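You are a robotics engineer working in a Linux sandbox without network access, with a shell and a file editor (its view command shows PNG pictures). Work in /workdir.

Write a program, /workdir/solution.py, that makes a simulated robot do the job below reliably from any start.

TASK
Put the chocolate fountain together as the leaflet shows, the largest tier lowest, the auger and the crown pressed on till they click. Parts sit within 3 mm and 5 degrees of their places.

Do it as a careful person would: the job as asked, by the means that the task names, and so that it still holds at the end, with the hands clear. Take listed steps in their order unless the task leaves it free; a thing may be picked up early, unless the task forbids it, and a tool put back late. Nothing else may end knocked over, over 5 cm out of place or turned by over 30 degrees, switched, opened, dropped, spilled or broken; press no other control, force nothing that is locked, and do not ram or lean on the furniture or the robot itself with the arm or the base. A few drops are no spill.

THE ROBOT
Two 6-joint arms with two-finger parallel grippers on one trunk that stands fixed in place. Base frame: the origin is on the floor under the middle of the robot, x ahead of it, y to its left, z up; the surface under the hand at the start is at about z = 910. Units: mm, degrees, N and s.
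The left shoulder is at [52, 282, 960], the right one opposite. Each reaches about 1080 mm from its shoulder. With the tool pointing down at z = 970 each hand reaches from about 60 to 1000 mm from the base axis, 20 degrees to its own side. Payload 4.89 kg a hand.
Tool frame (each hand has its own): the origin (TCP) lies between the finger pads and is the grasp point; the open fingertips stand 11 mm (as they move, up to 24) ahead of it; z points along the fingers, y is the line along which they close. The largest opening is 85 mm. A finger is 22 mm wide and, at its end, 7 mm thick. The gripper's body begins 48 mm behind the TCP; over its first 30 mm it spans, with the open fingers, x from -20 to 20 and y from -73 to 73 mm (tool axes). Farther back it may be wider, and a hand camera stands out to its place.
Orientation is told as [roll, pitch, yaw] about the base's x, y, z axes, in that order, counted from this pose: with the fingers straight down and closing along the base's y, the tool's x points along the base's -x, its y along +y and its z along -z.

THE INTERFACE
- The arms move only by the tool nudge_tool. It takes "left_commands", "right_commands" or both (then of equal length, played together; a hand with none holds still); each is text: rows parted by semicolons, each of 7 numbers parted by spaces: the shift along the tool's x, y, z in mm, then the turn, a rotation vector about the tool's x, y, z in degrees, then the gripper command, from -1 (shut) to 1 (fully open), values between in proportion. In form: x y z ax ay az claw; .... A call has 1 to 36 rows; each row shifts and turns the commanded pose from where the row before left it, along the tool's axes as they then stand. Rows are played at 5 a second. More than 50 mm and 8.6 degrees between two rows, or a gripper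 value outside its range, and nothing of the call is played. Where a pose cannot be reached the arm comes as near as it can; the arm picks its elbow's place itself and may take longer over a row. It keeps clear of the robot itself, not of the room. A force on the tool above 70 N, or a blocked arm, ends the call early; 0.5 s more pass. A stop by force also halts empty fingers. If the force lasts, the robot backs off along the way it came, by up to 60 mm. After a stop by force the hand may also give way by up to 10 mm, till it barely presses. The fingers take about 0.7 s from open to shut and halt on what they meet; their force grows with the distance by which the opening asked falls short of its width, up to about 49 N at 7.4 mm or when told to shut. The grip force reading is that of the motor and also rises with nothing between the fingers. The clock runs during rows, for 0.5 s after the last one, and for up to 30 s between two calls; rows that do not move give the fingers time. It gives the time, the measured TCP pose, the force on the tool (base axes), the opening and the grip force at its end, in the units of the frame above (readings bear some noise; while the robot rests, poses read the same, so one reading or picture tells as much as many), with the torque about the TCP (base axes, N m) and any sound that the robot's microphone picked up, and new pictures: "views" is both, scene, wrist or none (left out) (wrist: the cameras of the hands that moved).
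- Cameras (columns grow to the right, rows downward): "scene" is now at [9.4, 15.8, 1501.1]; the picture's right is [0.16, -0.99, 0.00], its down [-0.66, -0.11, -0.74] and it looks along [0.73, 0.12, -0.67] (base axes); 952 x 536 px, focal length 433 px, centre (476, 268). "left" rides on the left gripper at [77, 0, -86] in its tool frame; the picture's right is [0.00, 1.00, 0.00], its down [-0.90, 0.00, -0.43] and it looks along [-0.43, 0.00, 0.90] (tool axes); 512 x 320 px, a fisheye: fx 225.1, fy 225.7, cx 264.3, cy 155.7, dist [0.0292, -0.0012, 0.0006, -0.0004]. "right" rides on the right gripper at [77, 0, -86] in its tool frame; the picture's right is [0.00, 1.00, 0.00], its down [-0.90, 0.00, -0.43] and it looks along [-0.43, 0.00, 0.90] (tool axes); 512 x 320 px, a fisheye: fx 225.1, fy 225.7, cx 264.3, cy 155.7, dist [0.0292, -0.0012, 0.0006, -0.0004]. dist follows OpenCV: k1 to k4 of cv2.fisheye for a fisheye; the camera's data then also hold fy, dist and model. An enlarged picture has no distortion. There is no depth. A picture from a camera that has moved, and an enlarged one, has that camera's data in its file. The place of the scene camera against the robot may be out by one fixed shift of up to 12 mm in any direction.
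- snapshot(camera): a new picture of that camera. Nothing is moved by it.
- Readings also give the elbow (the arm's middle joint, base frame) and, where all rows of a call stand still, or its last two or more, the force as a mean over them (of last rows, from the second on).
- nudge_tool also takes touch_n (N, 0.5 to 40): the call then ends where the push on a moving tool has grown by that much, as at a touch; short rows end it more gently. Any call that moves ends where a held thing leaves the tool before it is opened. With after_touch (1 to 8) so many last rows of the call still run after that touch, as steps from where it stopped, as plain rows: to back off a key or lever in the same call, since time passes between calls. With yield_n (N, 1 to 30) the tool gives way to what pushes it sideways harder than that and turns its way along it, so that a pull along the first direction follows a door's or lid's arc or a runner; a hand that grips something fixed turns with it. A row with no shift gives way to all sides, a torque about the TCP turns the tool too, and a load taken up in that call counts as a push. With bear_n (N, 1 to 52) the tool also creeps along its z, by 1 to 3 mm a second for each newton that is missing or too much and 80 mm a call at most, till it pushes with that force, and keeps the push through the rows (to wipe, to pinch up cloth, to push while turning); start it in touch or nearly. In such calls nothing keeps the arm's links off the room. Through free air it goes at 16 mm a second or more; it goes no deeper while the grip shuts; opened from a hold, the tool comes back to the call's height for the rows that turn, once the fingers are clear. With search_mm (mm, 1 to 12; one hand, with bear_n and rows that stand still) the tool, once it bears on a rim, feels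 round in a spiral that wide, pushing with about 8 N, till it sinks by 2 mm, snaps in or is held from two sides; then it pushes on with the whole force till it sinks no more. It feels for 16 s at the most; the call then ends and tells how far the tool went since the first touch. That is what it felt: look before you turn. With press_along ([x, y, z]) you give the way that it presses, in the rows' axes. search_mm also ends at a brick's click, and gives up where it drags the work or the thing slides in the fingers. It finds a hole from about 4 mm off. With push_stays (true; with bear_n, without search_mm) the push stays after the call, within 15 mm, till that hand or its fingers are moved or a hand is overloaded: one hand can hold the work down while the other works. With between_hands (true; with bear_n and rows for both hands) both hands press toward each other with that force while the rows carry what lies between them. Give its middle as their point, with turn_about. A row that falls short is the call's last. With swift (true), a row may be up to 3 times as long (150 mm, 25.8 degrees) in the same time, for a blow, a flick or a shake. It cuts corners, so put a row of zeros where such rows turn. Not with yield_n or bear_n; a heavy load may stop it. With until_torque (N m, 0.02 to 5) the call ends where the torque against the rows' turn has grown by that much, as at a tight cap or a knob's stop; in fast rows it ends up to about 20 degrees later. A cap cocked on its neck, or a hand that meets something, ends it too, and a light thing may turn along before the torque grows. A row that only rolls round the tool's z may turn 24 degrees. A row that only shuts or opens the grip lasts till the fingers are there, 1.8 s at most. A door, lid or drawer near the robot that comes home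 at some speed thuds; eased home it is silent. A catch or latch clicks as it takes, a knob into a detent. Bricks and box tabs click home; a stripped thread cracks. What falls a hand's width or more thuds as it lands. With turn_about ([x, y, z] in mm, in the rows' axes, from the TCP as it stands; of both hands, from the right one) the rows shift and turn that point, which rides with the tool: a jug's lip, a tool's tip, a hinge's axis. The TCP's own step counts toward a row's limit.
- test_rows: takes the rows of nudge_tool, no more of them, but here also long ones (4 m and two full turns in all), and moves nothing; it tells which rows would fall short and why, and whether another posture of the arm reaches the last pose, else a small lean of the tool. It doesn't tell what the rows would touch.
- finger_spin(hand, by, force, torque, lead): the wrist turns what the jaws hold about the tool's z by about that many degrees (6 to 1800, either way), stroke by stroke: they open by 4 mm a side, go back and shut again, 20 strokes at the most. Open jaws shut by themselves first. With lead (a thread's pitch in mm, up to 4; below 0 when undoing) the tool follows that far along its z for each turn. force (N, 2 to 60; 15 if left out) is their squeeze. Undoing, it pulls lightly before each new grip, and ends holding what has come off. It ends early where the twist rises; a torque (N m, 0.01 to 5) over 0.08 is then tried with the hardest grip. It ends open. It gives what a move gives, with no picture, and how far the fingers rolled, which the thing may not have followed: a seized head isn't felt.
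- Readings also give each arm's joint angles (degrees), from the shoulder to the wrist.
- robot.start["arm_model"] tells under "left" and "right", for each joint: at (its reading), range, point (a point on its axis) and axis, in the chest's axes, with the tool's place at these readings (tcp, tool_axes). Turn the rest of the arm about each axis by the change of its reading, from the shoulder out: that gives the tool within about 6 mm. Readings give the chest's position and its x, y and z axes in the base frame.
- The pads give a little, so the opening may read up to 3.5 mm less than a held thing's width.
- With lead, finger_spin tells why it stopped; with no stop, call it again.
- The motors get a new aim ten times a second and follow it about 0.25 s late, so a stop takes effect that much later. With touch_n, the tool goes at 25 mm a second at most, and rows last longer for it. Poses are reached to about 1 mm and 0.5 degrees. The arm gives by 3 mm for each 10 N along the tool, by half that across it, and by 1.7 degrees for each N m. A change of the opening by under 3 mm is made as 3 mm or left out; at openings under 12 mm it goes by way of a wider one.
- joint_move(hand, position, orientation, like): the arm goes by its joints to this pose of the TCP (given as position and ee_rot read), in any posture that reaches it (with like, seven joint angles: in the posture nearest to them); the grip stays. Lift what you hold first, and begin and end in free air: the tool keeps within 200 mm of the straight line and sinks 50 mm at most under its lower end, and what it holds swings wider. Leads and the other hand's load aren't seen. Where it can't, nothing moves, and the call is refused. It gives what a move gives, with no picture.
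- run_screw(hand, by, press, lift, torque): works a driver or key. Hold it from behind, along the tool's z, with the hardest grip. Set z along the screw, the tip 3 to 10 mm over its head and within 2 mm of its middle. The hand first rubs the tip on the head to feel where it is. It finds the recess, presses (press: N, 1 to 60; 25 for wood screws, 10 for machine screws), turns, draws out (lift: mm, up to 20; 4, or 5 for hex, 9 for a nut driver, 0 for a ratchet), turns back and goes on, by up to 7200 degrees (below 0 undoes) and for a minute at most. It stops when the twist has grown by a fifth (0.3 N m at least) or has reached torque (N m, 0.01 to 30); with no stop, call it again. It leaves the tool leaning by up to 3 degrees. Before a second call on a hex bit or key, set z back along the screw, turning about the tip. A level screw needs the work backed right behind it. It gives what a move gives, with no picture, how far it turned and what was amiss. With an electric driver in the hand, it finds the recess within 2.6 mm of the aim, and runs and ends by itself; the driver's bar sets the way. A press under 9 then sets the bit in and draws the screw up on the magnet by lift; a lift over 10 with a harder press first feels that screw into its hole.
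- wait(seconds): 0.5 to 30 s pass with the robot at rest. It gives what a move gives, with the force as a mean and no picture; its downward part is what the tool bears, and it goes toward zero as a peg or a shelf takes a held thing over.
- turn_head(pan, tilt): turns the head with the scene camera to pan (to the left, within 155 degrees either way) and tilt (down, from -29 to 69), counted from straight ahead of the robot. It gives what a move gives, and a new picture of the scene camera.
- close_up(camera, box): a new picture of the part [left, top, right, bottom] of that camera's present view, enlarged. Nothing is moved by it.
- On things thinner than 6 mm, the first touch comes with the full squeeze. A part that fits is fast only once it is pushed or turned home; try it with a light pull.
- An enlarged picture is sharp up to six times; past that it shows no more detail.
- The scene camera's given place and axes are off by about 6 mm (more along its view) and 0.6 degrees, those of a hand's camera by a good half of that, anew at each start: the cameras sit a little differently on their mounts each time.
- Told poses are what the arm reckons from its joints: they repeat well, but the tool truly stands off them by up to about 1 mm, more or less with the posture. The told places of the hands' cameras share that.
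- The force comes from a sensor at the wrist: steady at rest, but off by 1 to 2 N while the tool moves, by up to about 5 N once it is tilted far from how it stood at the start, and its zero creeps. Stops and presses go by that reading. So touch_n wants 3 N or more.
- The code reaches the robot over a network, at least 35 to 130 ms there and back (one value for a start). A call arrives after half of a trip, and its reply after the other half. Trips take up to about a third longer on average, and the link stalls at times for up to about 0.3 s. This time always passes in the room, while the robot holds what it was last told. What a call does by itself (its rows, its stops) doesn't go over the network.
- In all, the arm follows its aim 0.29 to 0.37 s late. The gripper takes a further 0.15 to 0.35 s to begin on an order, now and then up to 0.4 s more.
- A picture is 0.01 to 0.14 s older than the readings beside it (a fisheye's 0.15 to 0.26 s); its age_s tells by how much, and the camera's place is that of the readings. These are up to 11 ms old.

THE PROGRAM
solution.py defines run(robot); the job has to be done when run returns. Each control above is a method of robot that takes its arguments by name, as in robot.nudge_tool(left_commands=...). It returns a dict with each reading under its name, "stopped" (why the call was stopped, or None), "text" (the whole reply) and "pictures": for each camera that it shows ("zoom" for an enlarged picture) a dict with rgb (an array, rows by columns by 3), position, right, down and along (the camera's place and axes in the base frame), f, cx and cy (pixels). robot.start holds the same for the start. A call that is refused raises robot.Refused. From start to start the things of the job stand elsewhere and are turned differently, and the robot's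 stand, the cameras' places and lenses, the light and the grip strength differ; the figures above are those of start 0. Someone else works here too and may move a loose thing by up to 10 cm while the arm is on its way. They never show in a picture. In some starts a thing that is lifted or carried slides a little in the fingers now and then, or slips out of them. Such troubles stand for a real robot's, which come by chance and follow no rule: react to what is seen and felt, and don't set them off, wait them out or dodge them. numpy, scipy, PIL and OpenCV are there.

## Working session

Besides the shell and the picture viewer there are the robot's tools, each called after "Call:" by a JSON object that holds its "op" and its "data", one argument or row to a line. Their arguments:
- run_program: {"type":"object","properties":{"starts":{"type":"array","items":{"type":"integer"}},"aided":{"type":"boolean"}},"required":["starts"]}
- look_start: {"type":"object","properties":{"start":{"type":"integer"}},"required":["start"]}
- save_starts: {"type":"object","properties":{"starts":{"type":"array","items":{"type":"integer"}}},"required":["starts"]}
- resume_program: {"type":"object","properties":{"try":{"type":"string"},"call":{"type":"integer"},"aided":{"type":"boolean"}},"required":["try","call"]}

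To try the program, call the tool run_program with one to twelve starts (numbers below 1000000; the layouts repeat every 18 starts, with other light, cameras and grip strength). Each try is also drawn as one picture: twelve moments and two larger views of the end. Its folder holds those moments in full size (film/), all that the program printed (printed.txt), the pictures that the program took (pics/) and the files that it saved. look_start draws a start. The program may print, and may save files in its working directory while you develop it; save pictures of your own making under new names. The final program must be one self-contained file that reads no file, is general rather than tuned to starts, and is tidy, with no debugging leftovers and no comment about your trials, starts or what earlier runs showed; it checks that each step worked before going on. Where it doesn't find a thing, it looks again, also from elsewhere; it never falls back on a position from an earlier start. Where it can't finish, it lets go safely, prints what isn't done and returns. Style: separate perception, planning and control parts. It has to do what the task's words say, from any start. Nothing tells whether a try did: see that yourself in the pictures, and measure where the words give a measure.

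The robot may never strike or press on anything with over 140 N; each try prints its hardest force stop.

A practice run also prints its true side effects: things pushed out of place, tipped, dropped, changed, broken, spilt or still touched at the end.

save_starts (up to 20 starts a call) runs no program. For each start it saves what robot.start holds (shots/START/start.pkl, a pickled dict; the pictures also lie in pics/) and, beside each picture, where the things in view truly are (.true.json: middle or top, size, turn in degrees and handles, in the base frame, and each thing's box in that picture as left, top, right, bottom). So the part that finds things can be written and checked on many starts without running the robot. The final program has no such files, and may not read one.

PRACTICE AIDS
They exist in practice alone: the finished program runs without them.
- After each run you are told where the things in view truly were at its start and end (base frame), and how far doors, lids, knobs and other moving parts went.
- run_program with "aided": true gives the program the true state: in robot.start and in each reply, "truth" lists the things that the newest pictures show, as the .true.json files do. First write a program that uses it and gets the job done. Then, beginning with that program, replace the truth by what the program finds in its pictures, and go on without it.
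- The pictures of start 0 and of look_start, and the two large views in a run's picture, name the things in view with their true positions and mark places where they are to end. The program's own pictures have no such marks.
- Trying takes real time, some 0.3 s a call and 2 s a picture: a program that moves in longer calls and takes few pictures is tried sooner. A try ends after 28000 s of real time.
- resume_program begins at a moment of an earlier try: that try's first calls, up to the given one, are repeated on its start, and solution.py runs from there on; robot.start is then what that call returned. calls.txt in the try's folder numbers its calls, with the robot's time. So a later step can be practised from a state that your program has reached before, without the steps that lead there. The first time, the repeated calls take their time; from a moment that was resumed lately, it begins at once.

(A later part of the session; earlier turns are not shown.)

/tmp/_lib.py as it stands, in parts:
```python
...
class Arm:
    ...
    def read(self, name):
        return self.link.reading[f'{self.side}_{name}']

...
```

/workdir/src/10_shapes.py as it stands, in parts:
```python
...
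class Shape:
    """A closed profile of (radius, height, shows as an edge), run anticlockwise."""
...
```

```bash
cd /workdir; ls; ls src dev runs | head -80; wc -l src/*.py; cat dev/t6.out | tail -60
```

```text
__pycache__
dev
mont.py
pics
runs
shots
solution.py
src
start0
dev:
build.sh
cal007_raw.pkl
cal007_zoom.pkl
explib.py
load.py
t1.py
t2.py
t3.py
t4.py
t5.py
t6.out
t6.py
tail_data.py
tail_survey.py

runs:
002_start1
003_start15
004_start2
005_start2
006_start14
007_start9
008_start9
009_start4
010_start18
010_start19
010_start20
010_start21
010_start23
010_start24
010_start25
010_start26
010_start29
010_start31
010_start33
010_start35

src:
00_head.py
10_shapes.py
20_camera.py
30_fit.py
40_plan.py
50_control.py
   88 src/00_head.py
  151 src/10_shapes.py
  146 src/20_camera.py
  120 src/30_fit.py
   43 src/40_plan.py
  111 src/50_control.py
  659 total
base 0.653 -> 0.720
base 0.724 -> 0.732
    (0.0,0.0) (69.8,0.0)<-(69.0,0.0) (70.9,7.0)<-(72.0,4.0) (72.0,9.0) (64.3,65.2)<-(64.3,66.0) (60.0,70.0) (56.0,70.0) (54.0,73.8)<-(55.5,74.5) (53.0,77.0) (48.8,77.0) (45.9,73.9)<-(45.7,74.2) (45.9,70.0)<-(45.7,70.0) (4.0,70.0) (4.0,98.6) (2.6,100.0) (0.0,100.0)
bowl 0.725 -> 0.748
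bowl 0.750 -> 0.750
    (4.6,0.0) (44.0,0.0) (45.0,4.0) (80.3,32.3)<-(80.0,32.0) (80.2,44.0)<-(80.0,44.0) (77.5,44.3)<-(77.5,44.0) (77.7,33.0)<-(77.5,33.0) (40.0,4.0) (12.1,4.0) (12.1,16.5) (10.6,18.0) (4.6,18.0)
tower 0.431 -> 0.510
tower 0.537 -> 0.537
    (12.5,0.0) (21.7,-0.6)<-(22.0,0.0) (21.9,71.1)<-(22.0,71.4) (19.6,72.0) (19.6,107.2)<-(19.6,106.6) (17.4,107.0) (17.4,141.3)<-(17.4,141.6) (15.2,142.0) (15.2,179.2) (14.6,180.3)<-(14.4,180.0) (12.3,180.3)<-(12.5,180.0)
large tier 0.579 -> 0.681
large tier 0.695 -> 0.698
    (60.1,-0.3)<-(60.0,0.0) (57.2,7.8)<-(58.0,7.0) (41.8,14.5) (23.6,18.0) (23.2,29.4)<-(23.6,29.4) (23.1,30.0)<-(23.0,30.0) (19.9,30.0)<-(20.0,30.0) (20.0,16.3) (22.0,15.0) (40.8,12.5) (56.0,6.0) (58.0,0.0)
medium tier 0.569 -> 0.667
medium tier 0.672 -> 0.686
    (49.1,0.0)<-(49.0,0.0) (46.2,7.8)<-(47.0,7.0) (36.0,13.0)<-(35.2,14.5) (21.4,18.0) (21.0,29.1)<-(21.4,29.4) (20.8,30.0) (17.7,30.0)<-(17.8,30.0) (17.8,16.3) (19.5,15.0)<-(19.8,15.0) (34.2,12.5) (45.0,6.0) (47.0,0.0)
small tier 0.583 -> 0.677
small tier 0.681 -> 0.697
    (38.1,0.0)<-(38.0,0.0) (35.2,7.8)<-(36.0,7.0) (28.2,13.0)<-(28.6,14.5) (19.2,18.0) (18.8,29.1)<-(19.2,29.4) (18.6,30.0) (15.6,30.0) (15.6,16.6)<-(15.6,16.3) (17.9,15.6)<-(17.6,15.0) (27.6,12.5) (34.0,6.0) (36.1,0.3)<-(36.0,0.0)
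guide 0.842 -> 0.887
guide 0.889 -> 0.889
    (4.6,-0.6)<-(4.4,0.0) (10.8,0.6)<-(11.0,0.0) (12.1,1.2) (12.1,7.0) (15.0,7.0) (15.0,16.8) (13.7,18.0)<-(14.0,18.0) (4.2,18.0)<-(4.4,18.0)
    flight_radius 11.2 [0.25 0.26 0.29 0.33 0.36 0.33 0.28]
    flight_thickness 1.3 [0.35 0.36 0.36 0.36 0.35 0.34 0.33]
    pitch 20.0 [0.31 0.32 0.35 0.36 0.35 0.34 0.32]
    flight_from 16.0 [0.27 0.31 0.34 0.36 0.34 0.32 0.3 ]
auger 0.329 -> 0.374
    flight_radius 11.2 [0.27 0.3  0.34 0.38 0.36 0.31 0.28]
    flight_thickness 1.3 [0.36 0.37 0.38 0.38 0.38 0.37 0.37]
    pitch 20.0 [0.33 0.35 0.37 0.38 0.38 0.36 0.34]
    flight_from 16.0 [0.28 0.33 0.36 0.38 0.36 0.34 0.32]
auger 0.380 -> 0.380
    (4.2,0.0) (8.0,0.0) (8.2,13.4)<-(8.0,14.0) (3.9,13.4)<-(4.0,14.0) (4.0,172.6) (2.6,174.0) (0.0,174.0) (0.0,12.0) (4.2,12.0)
crown 0.703 -> 0.767
crown 0.771 -> 0.771
    (15.9,0.6)<-(15.6,0.0) (18.6,0.0) (18.6,26.3)<-(18.6,26.0) (27.1,37.0)<-(27.0,37.0) (24.5,38.0)<-(24.6,38.0) (15.6,26.3) (10.4,26.3) (10.7,23.0)<-(10.4,23.0) (15.6,23.0)
```

```bash
cd /workdir; cat src/00_head.py src/10_shapes.py
```

```text
"""Assemble the chocolate fountain in the leaflet's order.

Perception finds the parts by fitting their known outlines to camera pictures,
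planning chooses grips that the arms can reach and that keep clear of the other
parts, control moves the arms, and the job at the end ties the three together.
Units are mm, degrees and N, in the robot's base frame.
"""
import itertools
from dataclasses import dataclass

import cv2
import numpy as np
from scipy.optimize import least_squares
from scipy.spatial.transform import Rotation

COUNTER_Z = 910.0
BOARD_Z = COUNTER_Z + 9.0
UP = np.array([0.0, 0.0, 1.0])


# =============================================================================
# Geometry
# =============================================================================

def unit(v):
    v = np.asarray(v, float)
    return v / np.maximum(np.linalg.norm(v, axis=-1, keepdims=True), 1e-9)


def turn(rotvec):
    """Rotation matrix for a rotation vector in degrees."""
    return Rotation.from_rotvec(np.array(rotvec, float), degrees=True).as_matrix()


def rotvec_of(matrix):
    return Rotation.from_matrix(matrix).as_rotvec(degrees=True)


def angle_between(a, b):
    return float(np.degrees(np.arccos(np.clip(unit(a) @ unit(b), -1, 1))))


def swing(a, b):
    """The smallest rotation that takes direction a to direction b."""
    axis = np.cross(a, b)
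    if np.linalg.norm(axis) < 1e-9:
        axis = np.cross(a, [0.6, 0.8, 0.01])
    return turn(unit(axis) * angle_between(a, b))


@dataclass(frozen=True, eq=False)
class Pose:
    """A rigid frame. A part's frame has its origin in its foot and z up its axis."""
    R: np.ndarray
    p: np.ndarray

    @staticmethod
    def along(foot, axis=UP):
        return Pose(swing(UP, axis), np.array(foot, float))

    @property
    def axis(self):
        return self.R[:, 2]

    @property
    def tilt(self):
        return angle_between(self.axis, UP)

    def __call__(self, points):
        return np.asarray(points, float) @ self.R.T + self.p

    def __matmul__(self, other):
        return Pose(self.R @ other.R, self(other.p))

    def inverse(self):
        return Pose(self.R.T, -self.R.T @ self.p)

    def at(self, height):
        return self.p + height * self.axis

    def moved(self, shift):
        return Pose(self.R, self.p + shift)

    def turned(self, rotation, pivot):
        return Pose(rotation @ self.R, pivot + rotation @ (self.p - pivot))


IDENTITY = Pose(np.eye(3), np.zeros(3))


# =============================================================================
# The parts, as solids turned about their axes
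# =============================================================================

class Shape:
    """A closed profile of (radius, height, shows as an edge), run anticlockwise."""

    spins = False

    def __init__(self, name, profile):
        self.name = name
        profile = np.array(profile, float)
        self.corners, self.crisp = profile[:, :2], profile[:, 2] > 0
        self.sides = np.roll(self.corners, -1, 0) - self.corners
        self.normals = unit(self.sides[:, ::-1] * [1, -1])
        self.radius, self.height = self.corners.max(0)

    def middle(self, pose):
        return pose.at(self.height / 2)

    def hull(self, pose):
        """Points round the part's foot and top."""
        angles = np.radians(np.arange(0, 360, 30))
        return pose([[self.radius * np.cos(a), self.radius * np.sin(a), h] for a in angles for h in (0, self.height)])

    def depth_below_middle(self, axis):
        """How far the part reaches down from its middle with its axis so."""
        across = np.hypot(axis[0], axis[1])
        return float(np.max(self.corners[:, 0] * across - (self.corners[:, 1] - self.height / 2) * axis[2]))

    def distance(self, points):
        """Distance of points in the part's frame from its surface, below zero inside."""
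        flat = np.column_stack([np.hypot(points[:, 0], points[:, 1]), points[:, 2]])[:, None] - self.corners
        share = np.clip((flat * self.sides).sum(-1) / (self.sides ** 2).sum(-1), 0, 1)
        nearest = np.linalg.norm(flat - share[..., None] * self.sides, axis=-1).min(1)
        rise = np.where(self.sides[:, 1] == 0, 1e-9, self.sides[:, 1])
        level = flat[..., 1] / rise
        crossings = ((level >= 0) & (level < 1) & (level * self.sides[:, 0] > flat[..., 0])).sum(1)
        return np.where(crossings % 2, -nearest, nearest)

    def hides(self, points, eye):
        """Which points the part hides from the eye, all in the part's frame."""
        ray = unit(eye - points)[:, None]
        start = points[:, None]
        (r0, h0), (dr, dh) = self.corners.T, self.sides.T
        dh = np.where(dh == 0, 1e-3, dh)
        cone, slope = dr * (start[..., 2] - h0) + dh * r0, dr * ray[..., 2]
        a = dh ** 2 * (ray[..., :2] ** 2).sum(-1) - slope ** 2
        b = dh ** 2 * (ray[..., :2] * start[..., :2]).sum(-1) - cone * slope
        c = dh ** 2 * (start[..., :2] ** 2).sum(-1) - cone ** 2
        square = b ** 2 - a * c
        hidden = np.zeros(square.shape, bool)
        for sign in (-1, 1):
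            t = (-b + sign * np.sqrt(np.abs(square))) / np.where(a == 0, 1e-12, a)
            share = (start[..., 2] + t * ray[..., 2] - h0) / dh
            hidden |= (square > 0) & (t > 0.3) & (share >= 0) & (share <= 1)
        return hidden.any(1)

    def edges(self, eye, spacing):
        """Points on the creases and outlines that face the eye, their tangents and outward normals."""
        found = []
        for k, (r, h) in enumerate(self.corners):
            count = int(np.clip(2 * np.pi * r / spacing, 12, 160 / spacing))
            out, along = circle((np.arange(count) + 0.37 * k) * 2 * np.pi / count)
            points = r * out + h * UP
            normals = [n[0] * out + n[1] * UP for n in self.normals[[k - 1, k]]]
            before, after = (((eye - points) * n).sum(1) > 0 for n in normals)
            keep = (r > 0) & ((before | after) if self.crisp[k] else (before != after))
            found.append((points[keep], along[keep], unit(sum(normals))[keep]))
        for (r, h), (dr, dh), (nr, nh) in zip(self.corners, self.sides, self.normals):
            count = int(np.hypot(dr, dh) / spacing)
            reach = nr * np.hypot(eye[0], eye[1])
            level = nr * r - nh * (eye[2] - h)
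            if count and r + dr + r > 0 and abs(level) < abs(reach):
                for sign in (-1, 1):
                    out, _ = circle(np.full(count, np.arctan2(eye[1], eye[0]) + sign * np.arccos(level / reach)))
                    share = (np.arange(count)[:, None] + 0.5) / count
                    found.append(((r + share * dr) * out + (h + share * dh) * UP,
                                  unit(dr * out + dh * UP), nr * out + nh * UP))
        return [np.vstack(column) for column in zip(*found)]

    def outline(self, pose, eye, spacing=1.5):
        """The edge points that the eye sees of the part at a pose, and their tangents."""
        eye = pose.inverse()(eye)
        points, tangents, normals = self.edges(eye, spacing)
        seen = ~self.hides(points + 0.15 * normals, eye)
        return pose(points[seen]), tangents[seen] @ pose.R.T


class Auger(Shape):
    """A shaft with a screw flight, so that its turn about its own axis shows too."""

    spins = True
    flight_radius, pitch, flight_from, flight_to, flight_thickness = 11.0, 20.0, 16.0, 156.0, 1.6

    def __init__(self, name, profile):
        super().__init__(name, profile)
        self.radius = self.flight_radius

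    def edges(self, eye, spacing):
        heights = np.arange(self.flight_from, self.flight_to, spacing * 0.4)
        out, along = circle(2 * np.pi * (heights - self.flight_from) / self.pitch)
        tangents = unit(along * self.flight_radius + UP * self.pitch / (2 * np.pi))
        middle = self.flight_radius * out + heights[:, None] * UP
        sight = unit(eye - middle)
        outward = np.sign((sight * out).sum(1, keepdims=True))
        rise = -outward * np.sign((sight * np.cross(out, tangents)).sum(1, keepdims=True))
        flight = middle + rise * UP * self.flight_thickness / 2, tangents, unit(out + rise * UP)
        return [np.vstack(pair) for pair in zip(super().edges(eye, spacing), flight)]

    def hides(self, points, eye):
        path = points[:, None] + np.linspace(1.5, 40, 28)[:, None] * unit(eye - points)[:, None]
        turns = (path[..., 2] - self.flight_from) / self.pitch
        inside = (np.hypot(path[..., 0], path[..., 1]) < self.flight_radius) & (turns > 0)
        inside &= path[..., 2] < self.flight_to
        layer = np.floor(turns - np.unwrap(np.arctan2(path[..., 1], path[..., 0]), axis=1) / (2 * np.pi))
        crosses = (np.diff(layer, axis=1) != 0) & inside[:, 1:] & inside[:, :-1]
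        return crosses.any(1) | super().hides(points, eye)


def circle(angles):
    """Outward and along-the-circle directions at these angles."""
    cos, sin, zero = np.cos(angles), np.sin(angles), np.zeros(len(angles))
    return np.column_stack([cos, sin, zero]), np.column_stack([-sin, cos, zero])


def tier_shape(name, bore, radius):
    collar = bore + 3.6
    return Shape(name, [(radius, 0, 1), (radius - 2, 7, 0), ((radius + collar) / 2, 14.5, 0), (collar, 18, 1),
                        (collar, 29.4, 0), (collar - 0.6, 30, 1), (bore, 30, 1), (bore, 16.3, 1), (bore + 2, 15, 0),
                        ((radius + collar) / 2 - 1, 12.5, 0), (radius - 4, 6, 0), (radius - 2, 0, 1)])


BASE = Shape('base', [(0, 0, 0), (69, 0, 0), (72, 4, 0), (72, 9, 0), (64.3, 66, 0), (60, 70, 0), (56, 70, 1),
                      (55.5, 74.5, 0), (53, 77, 1), (48.8, 77, 1), (45.7, 74.2, 1), (45.7, 70, 1), (4, 70, 0),
                      (4, 98.6, 0), (2.6, 100, 1), (0, 100, 0)])
BOWL = Shape('bowl', [(4.6, 0, 1), (44, 0, 1), (45, 4, 0), (80, 32, 1), (80, 44, 1), (77.5, 44, 1), (77.5, 33, 1),
                      (40, 4, 1), (12.1, 4, 0), (12.1, 16.5, 1), (10.6, 18, 1), (4.6, 18, 1)])
AUGER = Auger('auger', [(4.2, 0, 1), (8, 0, 1), (8, 14, 1), (4, 14, 0), (4, 172.6, 0), (2.6, 174, 1), (0, 174, 0),
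                        (0, 12, 0), (4.2, 12, 0)])
TOWER = Shape('tower', [(12.5, 0, 1), (22, 0, 1), (22, 71.4, 1), (19.6, 72, 0), (19.6, 106.6, 1), (17.4, 107, 0),
                        (17.4, 141.6, 1), (15.2, 142, 0), (15.2, 179.2, 0), (14.4, 180, 1), (12.5, 180, 1)])
LARGE_TIER = tier_shape('large tier', 20.0, 60.0)
MEDIUM_TIER = tier_shape('medium tier', 17.8, 49.0)
SMALL_TIER = tier_shape('small tier', 15.6, 38.0)
GUIDE = Shape('guide', [(4.4, 0, 1), (11, 0, 1), (12.1, 1.2, 1), (12.1, 7, 0), (15, 7, 1), (15, 16.8, 1),
                        (14, 18, 0), (4.4, 18, 1)])
CROWN = Shape('crown', [(15.6, 0, 1), (18.6, 0, 1), (18.6, 26, 1), (27, 37, 1), (24.6, 38, 1), (15.6, 26.3, 1),
                        (10.4, 26.3, 1), (10.4, 23, 0), (15.6, 23, 0)])
```

```bash
cd /workdir; cat src/20_camera.py src/30_fit.py
```

```text
# =============================================================================
# Perception: pictures and calibration
# =============================================================================

class View:
    """A picture with its camera. `mount` corrects the told place of the camera."""

    def __init__(self, camera, picture, mount=IDENTITY):
        self.camera = camera
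        self.rgb = np.asarray(picture['rgb'])
        axes = np.column_stack([picture[k] for k in ('right', 'down', 'along')])
        self.told = Pose(Rotation.from_matrix(axes).as_matrix(), np.array(picture['position'], float))
        self.pose = self.told @ mount
        self.f = np.array([picture['f'], picture.get('fy', picture['f'])], float)
        self.centre = np.array([picture['cx'], picture['cy']], float) - 0.5
        self.dist = picture.get('dist')
        self.size = np.array(self.rgb.shape[1::-1])
        self.cache = {}

    def project(self, points):
        """Pixels of points; those behind the camera land far outside the picture."""
        local = (np.asarray(points, float) - self.pose.p) @ self.pose.R
        if self.dist is None:
            plane = local[..., :2] / np.maximum(local[..., 2:], 1e-3)
        else:
            radius = np.maximum(np.linalg.norm(local[..., :2], axis=-1, keepdims=True), 1e-9)
            theta = np.arctan2(radius, local[..., 2:])
            bent = theta * (1 + sum(k * theta ** (2 * i + 2) for i, k in enumerate(self.dist)))
            plane = local[..., :2] * bent / radius
        return plane * self.f + self.centre

    def shows(self, pixels, margin=0.0):
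        return np.all((pixels >= margin) & (pixels <= self.size - 1 - margin), axis=-1)

    def scale_at(self, point):
        """Pixels for each mm at a point."""
        return self.f[0] / max((point - self.pose.p) @ self.pose.axis, 1.0)

    def plane_texture(self, grid):
        """The fine texture at a grid of points, and where that lies in the picture."""
        pixels = self.project(grid).astype(np.float32)
        grey = cv2.cvtColor(self.rgb, cv2.COLOR_RGB2GRAY).astype(np.float32)
        scale = self.scale_at(grid[grid.shape[0] // 2, grid.shape[1] // 2])
        grey = cv2.GaussianBlur(grey, (0, 0), max(0.5 * scale, 0.4))
        flat = cv2.remap(grey, pixels[..., 0], pixels[..., 1], cv2.INTER_LINEAR)
        texture = cv2.GaussianBlur(flat, (0, 0), 0.8) - cv2.GaussianBlur(flat, (0, 0), 4.0)
        return texture, self.shows(pixels, 8)


def counter_grid(height):
    """Points 1 mm apart on the counter's plane in front of the robot."""
    x, y = np.meshgrid(np.arange(330.0, 1000.0), np.arange(-620.0, 620.0), indexing='ij')
    return np.dstack([x, y, np.full_like(x, height)])


def match_textures(first, second, reach, half=16):
    """Grid places of patches of one counter texture, and of the same patches in another."""
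    (texture_a, valid_a), (texture_b, valid_b) = first, second
    wide = half + reach
    matches = []
    for i in range(wide, texture_a.shape[0] - wide, 24):
        for j in range(wide, texture_a.shape[1] - wide, 24):
            near = np.s_[i - half:i + half + 1, j - half:j + half + 1]
            if not (valid_a[near].all() and valid_b[near].all()) or np.median(np.abs(texture_a[near])) < 2:
                continue
            window = texture_b[i - wide:i + wide + 1, j - wide:j + wide + 1]
            likeness = cv2.matchTemplate(window, texture_a[near], cv2.TM_CCOEFF_NORMED)
            a, b = np.unravel_index(likeness.argmax(), likeness.shape)
            if likeness[a, b] < 0.6 or not (0 < a < 2 * reach and 0 < b < 2 * reach):
                continue
            lines = likeness[a - 1:a + 2, b], likeness[a, b - 1:b + 2]
            bends = [2 * s[1] - s[0] - s[2] for s in lines]
            if min(bends) > 0.04:
                fine = [(s[2] - s[0]) / (2 * bend) for s, bend in zip(lines, bends)]
                matches.append([i, j, i + a - reach + fine[0], j + b - reach + fine[1]])
    return np.array(matches).reshape(-1, 2, 2)


def calibrate(views):
    """Mount corrections under which all views agree on the counter's speckle.

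    Returns them by camera, with the number of agreeing patches for each camera.
    """
    cameras = sorted({view.camera for view in views})
    spread = {name: [12.0] * 3 + [0.8] * 3 if name == 'scene' else [3.0] * 3 + [0.4] * 3 for name in cameras}
    prior = np.concatenate([spread[name] for name in cameras] + [[0.5]])

    def mounts(x):
        return {name: Pose(turn(x[6 * k + 3:6 * k + 6]), x[6 * k:6 * k + 3]) for k, name in enumerate(cameras)}

    def gaps(x, pairs):
        mount, height = mounts(x), COUNTER_Z + x[-1]
        result = []
        for pair in pairs:
            hits = []
            for view, rays in pair:
                pose = view.told @ mount[view.camera]
                rays = rays @ pose.R.T
                hits.append(pose.p[:2] + rays[:, :2] * (height - pose.p[2]) / rays[:, 2:])
            result.append(hits[0] - hits[1])
        return result

    def cost(x, pairs, weights):
        return np.concatenate([(g * w[:, None]).ravel() for g, w in zip(gaps(x, pairs), weights)] + [x / prior])

    x = np.zeros(len(prior))
    agreeing = dict.fromkeys(cameras, 0)
    for reach, tolerances in ((40, (20, 8, 3, 1.5)), (4, (1.0, 0.6))):
        grid = counter_grid(COUNTER_Z + x[-1])
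        for view in views:
            view.pose = view.told @ mounts(x)[view.camera]
        textures = [view.plane_texture(grid) for view in views]
        pairs = []
        for a, b in itertools.combinations(range(len(views)), 2):
            matches = match_textures(textures[a], textures[b], reach)
            if len(matches) >= 6:
                points = grid[0, 0] + np.dstack([matches, np.zeros((len(matches), 2))])
                pairs.append([(views[k], (points[:, n] - views[k].pose.p) @ views[k].pose.R)
                              for n, k in enumerate((a, b))])
        if not pairs:
            break
        for tolerance in tolerances:
            weights = [8 / np.sqrt(len(g) + 20) / (1 + (g ** 2).sum(1) / tolerance ** 2) for g in gaps(x, pairs)]
            x = least_squares(cost, x, args=(pairs, weights), x_scale=prior, max_nfev=5).x
        agreeing = dict.fromkeys(cameras, 0)
        for pair, gap in zip(pairs, gaps(x, pairs)):
            for name in {view.camera for view, _ in pair}:
                agreeing[name] += int((np.linalg.norm(gap, axis=1) < 1.2).sum())
    for view in views:
        view.pose = view.told @ mounts(x)[view.camera]
    return mounts(x), agreeing


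def join_tiles(tiles):
    """One picture from enlarged pictures that share their camera's place and axes."""
    f = tiles[0]['f']
    lows = np.array([[-t['cx'], -t['cy']] for t in tiles]) * [[f / t['f']] for t in tiles]
    origin = lows.min(0)
    size = tuple(int(v) for v in lows.max(0) - origin + tiles[0]['rgb'].shape[1::-1])
    whole = np.zeros((size[1], size[0], 3), np.uint8)
    for tile, low in zip(tiles, lows):
        placing = np.column_stack([np.eye(2) * f / tile['f'], low - origin])
        cv2.warpAffine(np.asarray(tile['rgb']), placing, size, whole, cv2.INTER_CUBIC, cv2.BORDER_TRANSPARENT)
    return dict(tiles[0], rgb=whole, cx=-origin[0], cy=-origin[1])


# =============================================================================
# Perception: fitting a part's outline to the edges in pictures
# =============================================================================

@dataclass(frozen=True)
class Doubt:
    """How far off a guessed pose may be."""
    sideways: float
    height: float
    tilt: float

    def spread(self, shape):
        return np.array([self.sideways, self.sideways, self.height, self.tilt, self.tilt, 12.0 if shape.spins else 1e-3])


@dataclass(frozen=True)
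class Fit:
    """A fitted pose. `match` is the share of the outline that lies on clear edges."""
    pose: Pose
    match: float
    by_view: tuple = ()


def shades(view):
    """The picture, smoothed and with its dark tones spread."""
    if 'shades' not in view.cache:
        view.cache['shades'] = cv2.GaussianBlur(np.sqrt(view.rgb.astype(np.float32) + 8), (0, 0), 0.6)
    return view.cache['shades']


def edges_across(view, pixels, tangents, reach, scale):
    """For each pixel, the offsets (in pixels) and clearness (0 to 1) of the best edges across its tangent."""
    window = int(max(6, 2.0 * scale))
    offsets = np.arange(-int(reach) - window, int(reach) + window + 1, dtype=np.float32)
    normals = tangents[:, ::-1] * [-1, 1]
    lines = (pixels[:, None] + offsets[:, None] * normals[:, None]).astype(np.float32)
    colour = 0
    for along in np.linspace(-1, 1, 5) * max(2.5, 0.8 * scale):
        at = lines + (along * tangents[:, None]).astype(np.float32)
        colour = colour + cv2.remap(shades(view), at, None, cv2.INTER_LINEAR, borderMode=cv2.BORDER_REPLICATE) / 5
    slope = np.linalg.norm(colour[:, 2:] - colour[:, :-2], axis=-1)
    usual = cv2.blur(slope, (2 * window + 1, 1)) + 0.12
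    left, mid, right = (slope[:, window - 1 + k:slope.shape[1] - window + k + 1][:, :-1] for k in (-1, 0, 1))
    usual = usual[:, window - 1:window - 1 + mid.shape[1]]
    clear = np.where((mid > left) & (mid >= right), np.clip((mid / usual - 1.1) / 1.4, 0, 1), 0)
    place = offsets[window:window + mid.shape[1]] + (right - left) / (2 * np.maximum(2 * mid - left - right, 1e-6))
    best = np.argsort(-clear - 1e-3 * mid * (clear > 0), axis=1)[:, :4]
    return np.take_along_axis(place, best, 1), np.take_along_axis(clear, best, 1)


def measure(shape, pose, view, reach, covers):
    """How the outline's points move with the pose, and where edges lie across them (in mm)."""
    eye, middle = view.pose.p, shape.middle(pose)
    points, tangents = shape.outline(pose, eye, max(1.2, shape.radius / 25, shape.height / 70))
    keep = view.shows(view.project(points), 3)
    for cover, place in covers:
        keep &= ~cover.hides(place.inverse()(points), place.inverse()(eye))
    if keep.sum() < 12:
        return None
    points, tangents = points[keep], tangents[keep]
    pixels = view.project(points)
    ahead = unit(view.project(points + 0.05 * tangents) - pixels)
    across = unit(np.cross(points - eye, tangents))
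    gain = ((view.project(points + 0.05 * across) - pixels) * ahead[:, ::-1] * [-1, 1]).sum(1) / 0.05
    scale = view.scale_at(middle)
    offsets, clear = edges_across(view, pixels, ahead, max(reach * scale, 4), scale)
    motion = np.hstack([across, np.radians(np.cross(points - middle, across) @ pose.R)])
    blur = np.full(len(points), max(0.22, 0.7 / scale, shape.radius / 250))
    return motion, offsets / gain[:, None], clear, blur


def agreement(shifts, offsets, clear, blur):
    """How well each shifted outline point meets each of its edges."""
    return clear * np.exp(-0.5 * ((shifts[..., None] - offsets) / blur[:, None]) ** 2)


def best_change(motion, offsets, clear, blur, spread, home, tries):
    """The small change of pose that brings most of the outline onto edges, held loosely to `home`."""
    changes = np.random.default_rng(0).normal(size=(tries, 6)) * spread * 0.8
    changes[0] = 0
    widths = (1.0, 0.7, 0.5, 0.35, 0, 0, 0) if tries > 1 else (0.35, 0, 0, 0)
    stiffness = 6.0 / spread ** 2

    def merit(width):
        on_edges = agreement(changes @ motion.T, offsets, clear, np.maximum(blur, width)).max(-1).sum(1)
        return on_edges - 0.5 * (stiffness * (changes - home) ** 2).sum(1) * 0.3

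    changes = changes[np.argsort(-merit(1.0))[:16]]
    for width in widths:
        soft = np.maximum(blur, width)
        weight = agreement(changes @ motion.T, offsets, clear, soft)
        nearest = weight.argmax(-1)[..., None]
        target = np.take_along_axis(np.broadcast_to(offsets, weight.shape), nearest, -1)[..., 0]
        weight = np.take_along_axis(weight, nearest, -1)[..., 0] / soft ** 2
        normal = np.einsum('ni,sn,nj->sij', motion, weight, motion, optimize=True) + np.diag(stiffness)
        changes = np.linalg.solve(normal, ((weight * target) @ motion + stiffness * home)[..., None])[..., 0]
    return changes[merit(0).argmax()]


def fit_part(shape, guess, views, doubt, covers=()):
    """Fit a part's pose near a guess. `covers` are (solid, pose) that may hide some of it."""
    spread = doubt.spread(shape)
    reach = float(np.clip(2 * max(doubt.sideways, doubt.height / 2, np.radians(doubt.tilt) * shape.height / 2), 2, 10))
    pose, total = guess, np.zeros(6)
    for narrowing, tries in ((1.0, 300), (0.4, 60), (0.2, 1), (0.2, 0)):
        measured = [measure(shape, pose, view, max(reach * narrowing, 2.0), covers) for view in views]
        if not any(measured):
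            return Fit(guess, 0.0)
        if not tries:
            break
        columns = [np.concatenate(column) for column in zip(*filter(None, measured))]
        change = best_change(*columns, spread, -total, tries)
        total += change
        middle = shape.middle(pose)
        pose = pose.turned(turn(pose.R @ change[3:]), middle).moved(change[:3])
    shares = [m and agreement(np.zeros(len(m[0])), *m[1:]).max(-1) for m in measured]
    match = np.concatenate([s for s in shares if s is not None]).mean()
    return Fit(pose, float(match), tuple(0.0 if s is None else float(s.mean()) for s in shares))
```

```bash
cd /workdir; cat src/40_plan.py src/50_control.py dev/load.py dev/tail_survey.py dev/build.sh
```

```text
# =============================================================================
# Planning
# =============================================================================

FINGERS_DOWN = np.diag([-1.0, 1.0, -1.0])
MAX_OPENING = 85.0
CAMERA_ON_TOOL = np.array([77.0, 0.0, -86.0])
SIDE_SIGN = {'left': 1.0, 'right': -1.0}


def hand_axes(yaw=0.0, lean=0.0):
    """Tool axes with the fingers leaning from straight down toward the heading `yaw`."""
    return turn([0, 0, yaw]) @ turn([0, -lean, 0]) @ FINGERS_DOWN


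def viewing_pose(target, distance, yaw=0.0, slant=15.0):
    """Tool pose whose camera sees the target, clear of the fingers, `slant` off the vertical."""
    axes = hand_axes(yaw, slant - 15.0)
    sight = hand_axes(yaw, slant)[:, 2]
    return Pose(axes, np.asarray(target, float) - distance * sight - axes @ CAMERA_ON_TOOL)


def between(start, end, step):
    """Poses along the straight way, at most `step` mm apart, easing in and out if it is long."""
    rotation = rotvec_of(start.R.T @ end.R)
    rows = max(np.linalg.norm(end.p - start.p) / step, np.linalg.norm(rotation) / min(8.0, step / 4 + 1))
    speeds = np.ones(max(int(np.ceil(rows)), 1))
    if step > 8 and rows > 1:
        speeds = np.concatenate([[0.35, 0.7], speeds[2:], [0.7, 0.35]])
    return [Pose(start.R @ turn(rotation * s), start.p + (end.p - start.p) * s)
            for s in np.cumsum(speeds) / speeds.sum()]


def parked_pose(side):
    return Pose(hand_axes(), np.array([430.0, 470.0 * SIDE_SIGN[side], 1290.0]))


def calibration_poses(side):
    target = np.array([660.0, 230.0 * SIDE_SIGN[side], COUNTER_Z])
    looks = (0, 40), (-65, 12), (0, 5), (65, 12), (-25 * SIDE_SIGN[side], 35)
    return target, [viewing_pose(target, 420.0, yaw, slant) for yaw, slant in looks]


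# =============================================================================
# Control
# =============================================================================

class Link:
    """Passes calls to the robot and keeps the newest readings."""

    def __init__(self, robot):
        self.robot = robot
        self.reading = robot.start

    def call(self, name, **arguments):
        reply = getattr(self.robot, name)(**arguments)
        if 'left_position' in reply and 'right_position' in reply:
            self.reading = reply
        return reply


class Arm:
    """One arm with its gripper. Moves are reckoned from the measured pose."""

    def __init__(self, link, side):
        self.link, self.side = link, side
        self.claw = 1.0

    def read(self, name):
        return self.link.reading[f'{self.side}_{name}']

    @property
    def pose(self):
        turned = Rotation.from_euler('xyz', self.read('ee_rot'), degrees=True).as_matrix()
        return Pose(turned @ FINGERS_DOWN, np.array(self.read('position'), float))

    @property
    def width(self):
        return float(self.read('width'))

    def play(self, steps, **options):
        """Play steps (shift and turn in the tool's axes); returns the last reply."""
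        for first in range(0, len(steps), 36):
            rows = ';'.join(' '.join(f'{v:.3f}' for v in (*step, self.claw)) for step in steps[first:first + 36])
            reply = self.link.call('nudge_tool', views='none', **{f'{self.side}_commands': rows}, **options)
            if reply['stopped']:
                break
        return reply

    def follow(self, poses, rest=2, **options):
        steps, here = [], self.pose
        for pose in poses:
            step = here.inverse() @ pose
            steps.append([*step.p, *rotvec_of(step.R)])
            here = pose
        return self.play(steps + [[0.0] * 6] * rest, **options)

    def move(self, target, step=40.0, rest=2, **options):
        return self.follow(between(self.pose, target, step), rest, **options)

    def shift(self, offset, step=20.0, rest=2, **options):
        return self.move(self.pose.moved(offset), step, rest, **options)

    def set_opening(self, width):
        self.claw = float(np.clip(2 * width / MAX_OPENING - 1, -1, 1))
        return self.play([[0.0] * 6] * 3)


class Eyes:
    """Takes enlarged pictures and gives them their calibrated cameras."""

    def __init__(self, link, arms):
        self.link, self.arms = link, arms
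        self.whole = {name: View(name, picture) for name, picture in link.reading['pictures'].items()}
        self.on_tool = {side: arm.pose.inverse() @ self.whole[side].told for side, arm in arms.items()}
        self.mounts = dict.fromkeys(self.whole, IDENTITY)

    def turn_head(self, pan, tilt):
        self.whole['scene'] = View('scene', self.link.call('turn_head', pan=pan, tilt=tilt)['pictures']['scene'])

    def pixels_now(self, camera, points):
        view = self.whole[camera]
        told = view.told if camera == 'scene' else self.arms[camera].pose @ self.on_tool[camera]
        view.pose = told @ self.mounts[camera]
        return view.project(points)

    def picture(self, camera, low, high):
        box = [int(round(v)) for v in (*low, *high)]
        return self.link.call('close_up', camera=camera, box=box)['pictures']['zoom']

    def close_up(self, camera, points, margin=15.0):
        """A view that holds the points with a margin in mm, or None if they are out of sight."""
        size = self.whole[camera].size
        around = np.reshape(points, (-1, 1, 3)) + margin * np.vstack([np.eye(3), -np.eye(3)])
        pixels = np.clip(self.pixels_now(camera, around.reshape(-1, 3)), 0, size)
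        low, high = pixels.min(0), pixels.max(0)
        if min(high - low) < 8:
            return None
        half = np.maximum((high - low) / 2, size[1] / 12)
        middle = np.clip((low + high) / 2, half, size - half)
        return View(camera, self.picture(camera, middle - half, middle + half), self.mounts[camera])

    def panorama(self, points, zoom=3.5):
        """One large view of the scene camera that holds the points, joined from enlarged tiles."""
        size = self.whole['scene'].size
        pixels = np.clip(self.pixels_now('scene', points), 0, size)
        low, high, tile = pixels.min(0), pixels.max(0), np.round(size / zoom)
        counts = np.ceil((high - low) / (tile - 3)).astype(int)
        starts = [np.linspace(low[k], max(high[k] - tile[k], low[k]), counts[k]).round() for k in (0, 1)]
        corners = [np.minimum(corner, size - tile) for corner in itertools.product(*starts)]
        tiles = [self.picture('scene', corner, corner + tile) for corner in corners]
        return View('scene', join_tiles(tiles), self.mounts['scene'])
import glob,json,os,sys,time,pickle
import numpy as np
from PIL import Image
np.set_printoptions(precision=2,suppress=True,linewidth=200)
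SRC=''.join(open(f).read() for f in sorted(glob.glob('/workdir/src/*.py')))
open('/tmp/_lib.py','w').write(SRC)
exec(compile(SRC,'/tmp/_lib.py','exec'),globals())
def pic(fn):
    d=json.load(open(fn[:-4]+'.json')); d['rgb']=np.array(Image.open(fn).convert('RGB')); return d
def undump(d,mounts=None):
    v=View(d['camera'],dict(rgb=d['rgb'],right=d['R'][:,0],down=d['R'][:,1],along=d['R'][:,2],position=d['p'],f=d['f'][0],cx=d['c'][0]+.5,cy=d['c'][1]+.5))
    if mounts: v.pose=v.told@Pose(*mounts[d['camera']])
    return v
SHAPES={s.name:s for s in (BASE,BOWL,AUGER,TOWER,LARGE_TIER,MEDIUM_TIER,SMALL_TIER,GUIDE,CROWN)}
def overlay(v,items,S=1,crop=True,size=None):
    im=cv2.resize((255*(v.rgb/255.)**0.8).astype(np.uint8),None,fx=S,fy=S,interpolation=cv2.INTER_CUBIC);allp=[]
    for shape,pose in items:
        P,T=shape.outline(pose,v.pose.p,2.0);u=(v.project(P)+.5)*S-.5;allp.append(u)
        for x,y in u: cv2.circle(im,(int(x*16),int(y*16)),10,(255,0,0),-1,cv2.LINE_AA,4)
    if crop:
        u=np.vstack(allp);c=(u.min(0)+u.max(0))/2;h=(u.max(0)-u.min(0)).max()/2*1.15
        size=size or 400
        M=np.array([[size/2/h,0,size/2-c[0]*size/2/h],[0,size/2/h,size/2-c[1]*size/2/h]])
        im=cv2.warpAffine(im,M,(size,size),flags=cv2.INTER_AREA)
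    return im
def grid(ims,cols,out='/workdir/pics/a.png'):
    H=max(i.shape[0] for i in ims);W=max(i.shape[1] for i in ims);M=np.zeros((H*((len(ims)+cols-1)//cols),W*cols,3),np.uint8)
    for k,i in enumerate(ims): M[k//cols*H:k//cols*H+i.shape[0],k%cols*W:k%cols*W+i.shape[1]]=i
    Image.fromarray(M).save(out)

import pickle
NAMES={'fountain motor base':'base','fountain bowl':'bowl','fountain tower':'tower','large tier':'large tier','medium tier':'medium tier','small tier':'small tier','auger guide':'guide','auger':'auger','fountain crown':'crown'}
def dump(v): return dict(camera=v.camera,rgb=v.rgb,R=v.told.R,p=v.told.p,f=v.f,c=v.centre)
def run(robot):
    np.set_printoptions(precision=2,suppress=True,linewidth=200)
    link=Link(robot); arms={s:Arm(link,s) for s in SIDE_SIGN}; eyes=Eyes(link,arms)
    T={NAMES[t['name']]:t for t in robot.start['truth'] if t['name'] in NAMES}
    out={'truth':T}
    eyes.turn_head(0,42)
    views=[]
    for s in arms: arms[s].move(parked_pose(s),rest=0)
    for s,arm in arms.items():
        target,poses=calibration_poses(s)
        for p in poses:
            arm.move(p,rest=3)
            views.append(eyes.close_up(s,target,200))
        arm.move(parked_pose(s))
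    pano=eyes.panorama(np.array(list(itertools.product((380,920),(-520,520),(910,1100)))))
    views.append(pano)
    out['cal']=[dump(v) for v in views]
    eyes.mounts,n=calibrate(views)
    print(n)
    out['mounts']={k:(m.R,m.p) for k,m in eyes.mounts.items()}
    out['looks']={}
    for n,t in T.items():
        if t['tilt']>0:
            c=np.array(t['centre']);s='left' if c[1]>0 else 'right';arm=arms[s]
            vs=[]
            for yaw,slant in ((0,12),(-50 if s=='left' else 40,25)):
                arm.move(viewing_pose(c,330,yaw,slant),rest=3)
                vs.append(dump(eyes.close_up(s,c,max(t['size'])/2+40)))
            out['looks'][n]=vs
            arm.move(parked_pose(s),rest=0)
    pickle.dump(out,open('data.pkl','wb'))
#!/bin/bash
# usage: build.sh [dev tail files...]
cd /workdir; cat src/*.py "$@" > solution.py; python3 -m py_compile solution.py
```

```bash
cd /workdir; python3 - <<'E'
import re
s=open('src/10_shapes.py').read()
s=s.replace("11.0, 20.0, 16.0, 156.0, 1.6","11.2, 20.0, 16.0, 156.0, 1.3")
s=s.replace("""    collar = bore + 3.6
    return Shape(name, [(radius, 0, 1), (radius - 2, 7, 0), ((radius + collar) / 2, 14.5, 0), (collar, 18, 1),
                        (collar, 29.4, 0), (collar - 0.6, 30, 1), (bore, 30, 1), (bore, 16.3, 1), (bore + 2, 15, 0),
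                        ((radius + collar) / 2 - 1, 12.5, 0), (radius - 4, 6, 0), (radius - 2, 0, 1)])""",
"""    collar = bore + 3.5
    return Shape(name, [(radius, 0, 1), (radius - 2.8, 7.8, 0), ((radius + collar) / 2, 13.7, 0), (collar, 18, 1),
                        (collar - 0.2, 29.3, 0), (collar - 0.5, 30, 1), (bore, 30, 1), (bore, 16.3, 1), (bore + 2, 15, 0),
                        ((radius + collar) / 2 - 1, 12, 0), (radius - 4, 6, 0), (radius - 2, 0, 1)])""")
s=s.replace("(0, 0, 0), (69, 0, 0), (72, 4, 0), (72, 9, 0), (64.3, 66, 0), (60, 70, 0), (56, 70, 1),\n                      (55.5, 74.5, 0), (53, 77, 1), (48.8, 77, 1), (45.7, 74.2, 1), (45.7, 70, 1)",
"(0, 0, 0), (69.8, 0, 0), (71, 6, 0), (72, 9, 0), (64.3, 65.2, 0), (60, 70, 0), (56, 70, 1),\n                      (54.3, 73.8, 0), (53, 77, 1), (48.8, 77, 1), (45.9, 74, 1), (45.9, 70, 1)")
s=s.replace("(80, 32, 1), (80, 44, 1), (77.5, 44, 1), (77.5, 33, 1)","(80.2, 32.2, 1), (80.2, 44, 1), (77.5, 44.2, 1), (77.6, 33, 1)")
s=s.replace("(8, 0, 1), (8, 14, 1), (4, 14, 0)","(8.1, 0, 1), (8.1, 13.6, 1), (4, 13.6, 0)")
s=s.replace("(22, 0, 1), (22, 71.4, 1)","(21.9, 0, 1), (21.9, 71.3, 1)").replace("(19.6, 106.6, 1), (17.4, 107, 0)","(19.6, 106.8, 1), (17.4, 107, 0)").replace("(14.4, 180, 1), (12.5, 180, 1)","(14.6, 180, 1), (12.4, 180, 1)")
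s=s.replace("(15.6, 0, 1), (18.6, 0, 1), (18.6, 26, 1)","(15.7, 0, 1), (18.6, 0, 1), (18.6, 26.2, 1)").replace("(10.4, 23, 0), (15.6, 23, 0)","(10.5, 23, 0), (15.7, 23, 0)")
open('src/10_shapes.py','w').write(s)
E
sed -n 125,155p src/10_shapes.py; ls runs/010_start25 runs/010_start25/pics | head -40
```

```text
    cos, sin, zero = np.cos(angles), np.sin(angles), np.zeros(len(angles))
    return np.column_stack([cos, sin, zero]), np.column_stack([-sin, cos, zero])


def tier_shape(name, bore, radius):
    collar = bore + 3.5
    return Shape(name, [(radius, 0, 1), (radius - 2.8, 7.8, 0), ((radius + collar) / 2, 13.7, 0), (collar, 18, 1),
                        (collar - 0.2, 29.3, 0), (collar - 0.5, 30, 1), (bore, 30, 1), (bore, 16.3, 1), (bore + 2, 15, 0),
                        ((radius + collar) / 2 - 1, 12, 0), (radius - 4, 6, 0), (radius - 2, 0, 1)])


BASE = Shape('base', [(0, 0, 0), (69.8, 0, 0), (71, 6, 0), (72, 9, 0), (64.3, 65.2, 0), (60, 70, 0), (56, 70, 1),
                      (54.3, 73.8, 0), (53, 77, 1), (48.8, 77, 1), (45.9, 74, 1), (45.9, 70, 1), (4, 70, 0),
                      (4, 98.6, 0), (2.6, 100, 1), (0, 100, 0)])
BOWL = Shape('bowl', [(4.6, 0, 1), (44, 0, 1), (45, 4, 0), (80.2, 32.2, 1), (80.2, 44, 1), (77.5, 44.2, 1), (77.6, 33, 1),
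                      (40, 4, 1), (12.1, 4, 0), (12.1, 16.5, 1), (10.6, 18, 1), (4.6, 18, 1)])
AUGER = Auger('auger', [(4.2, 0, 1), (8.1, 0, 1), (8.1, 13.6, 1), (4, 13.6, 0), (4, 172.6, 0), (2.6, 174, 1), (0, 174, 0),
                        (0, 12, 0), (4.2, 12, 0)])
TOWER = Shape('tower', [(12.5, 0, 1), (21.9, 0, 1), (21.9, 71.3, 1), (19.6, 72, 0), (19.6, 106.8, 1), (17.4, 107, 0),
                        (17.4, 141.6, 1), (15.2, 142, 0), (15.2, 179.2, 0), (14.6, 180, 1), (12.4, 180, 1)])
LARGE_TIER = tier_shape('large tier', 20.0, 60.0)
MEDIUM_TIER = tier_shape('medium tier', 17.8, 49.0)
SMALL_TIER = tier_shape('small tier', 15.6, 38.0)
GUIDE = Shape('guide', [(4.4, 0, 1), (11, 0, 1), (12.1, 1.2, 1), (12.1, 7, 0), (15, 7, 1), (15, 16.8, 1),
                        (14, 18, 0), (4.4, 18, 1)])
CROWN = Shape('crown', [(15.7, 0, 1), (18.6, 0, 1), (18.6, 26.2, 1), (27, 37, 1), (24.6, 38, 1), (15.6, 26.3, 1),
                        (10.4, 26.3, 1), (10.5, 23, 0), (15.7, 23, 0)])
runs/010_start25:
calls.txt
data.pkl
film
film.png
pics
printed.txt
solution.py

runs/010_start25/pics:
000_left.json
000_left.png
000_right.json
000_right.png
000_scene.json
000_scene.png
001_scene.json
001_scene.png
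006_zoom.json
006_zoom.png
009_zoom.json
009_zoom.png
011_zoom.json
011_zoom.png
014_zoom.json
014_zoom.png
016_zoom.json
016_zoom.png
020_zoom.json
020_zoom.png
023_zoom.json
023_zoom.png
025_zoom.json
025_zoom.png
028_zoom.json
028_zoom.png
030_zoom.json
030_zoom.png
033_zoom.json
033_zoom.png
```

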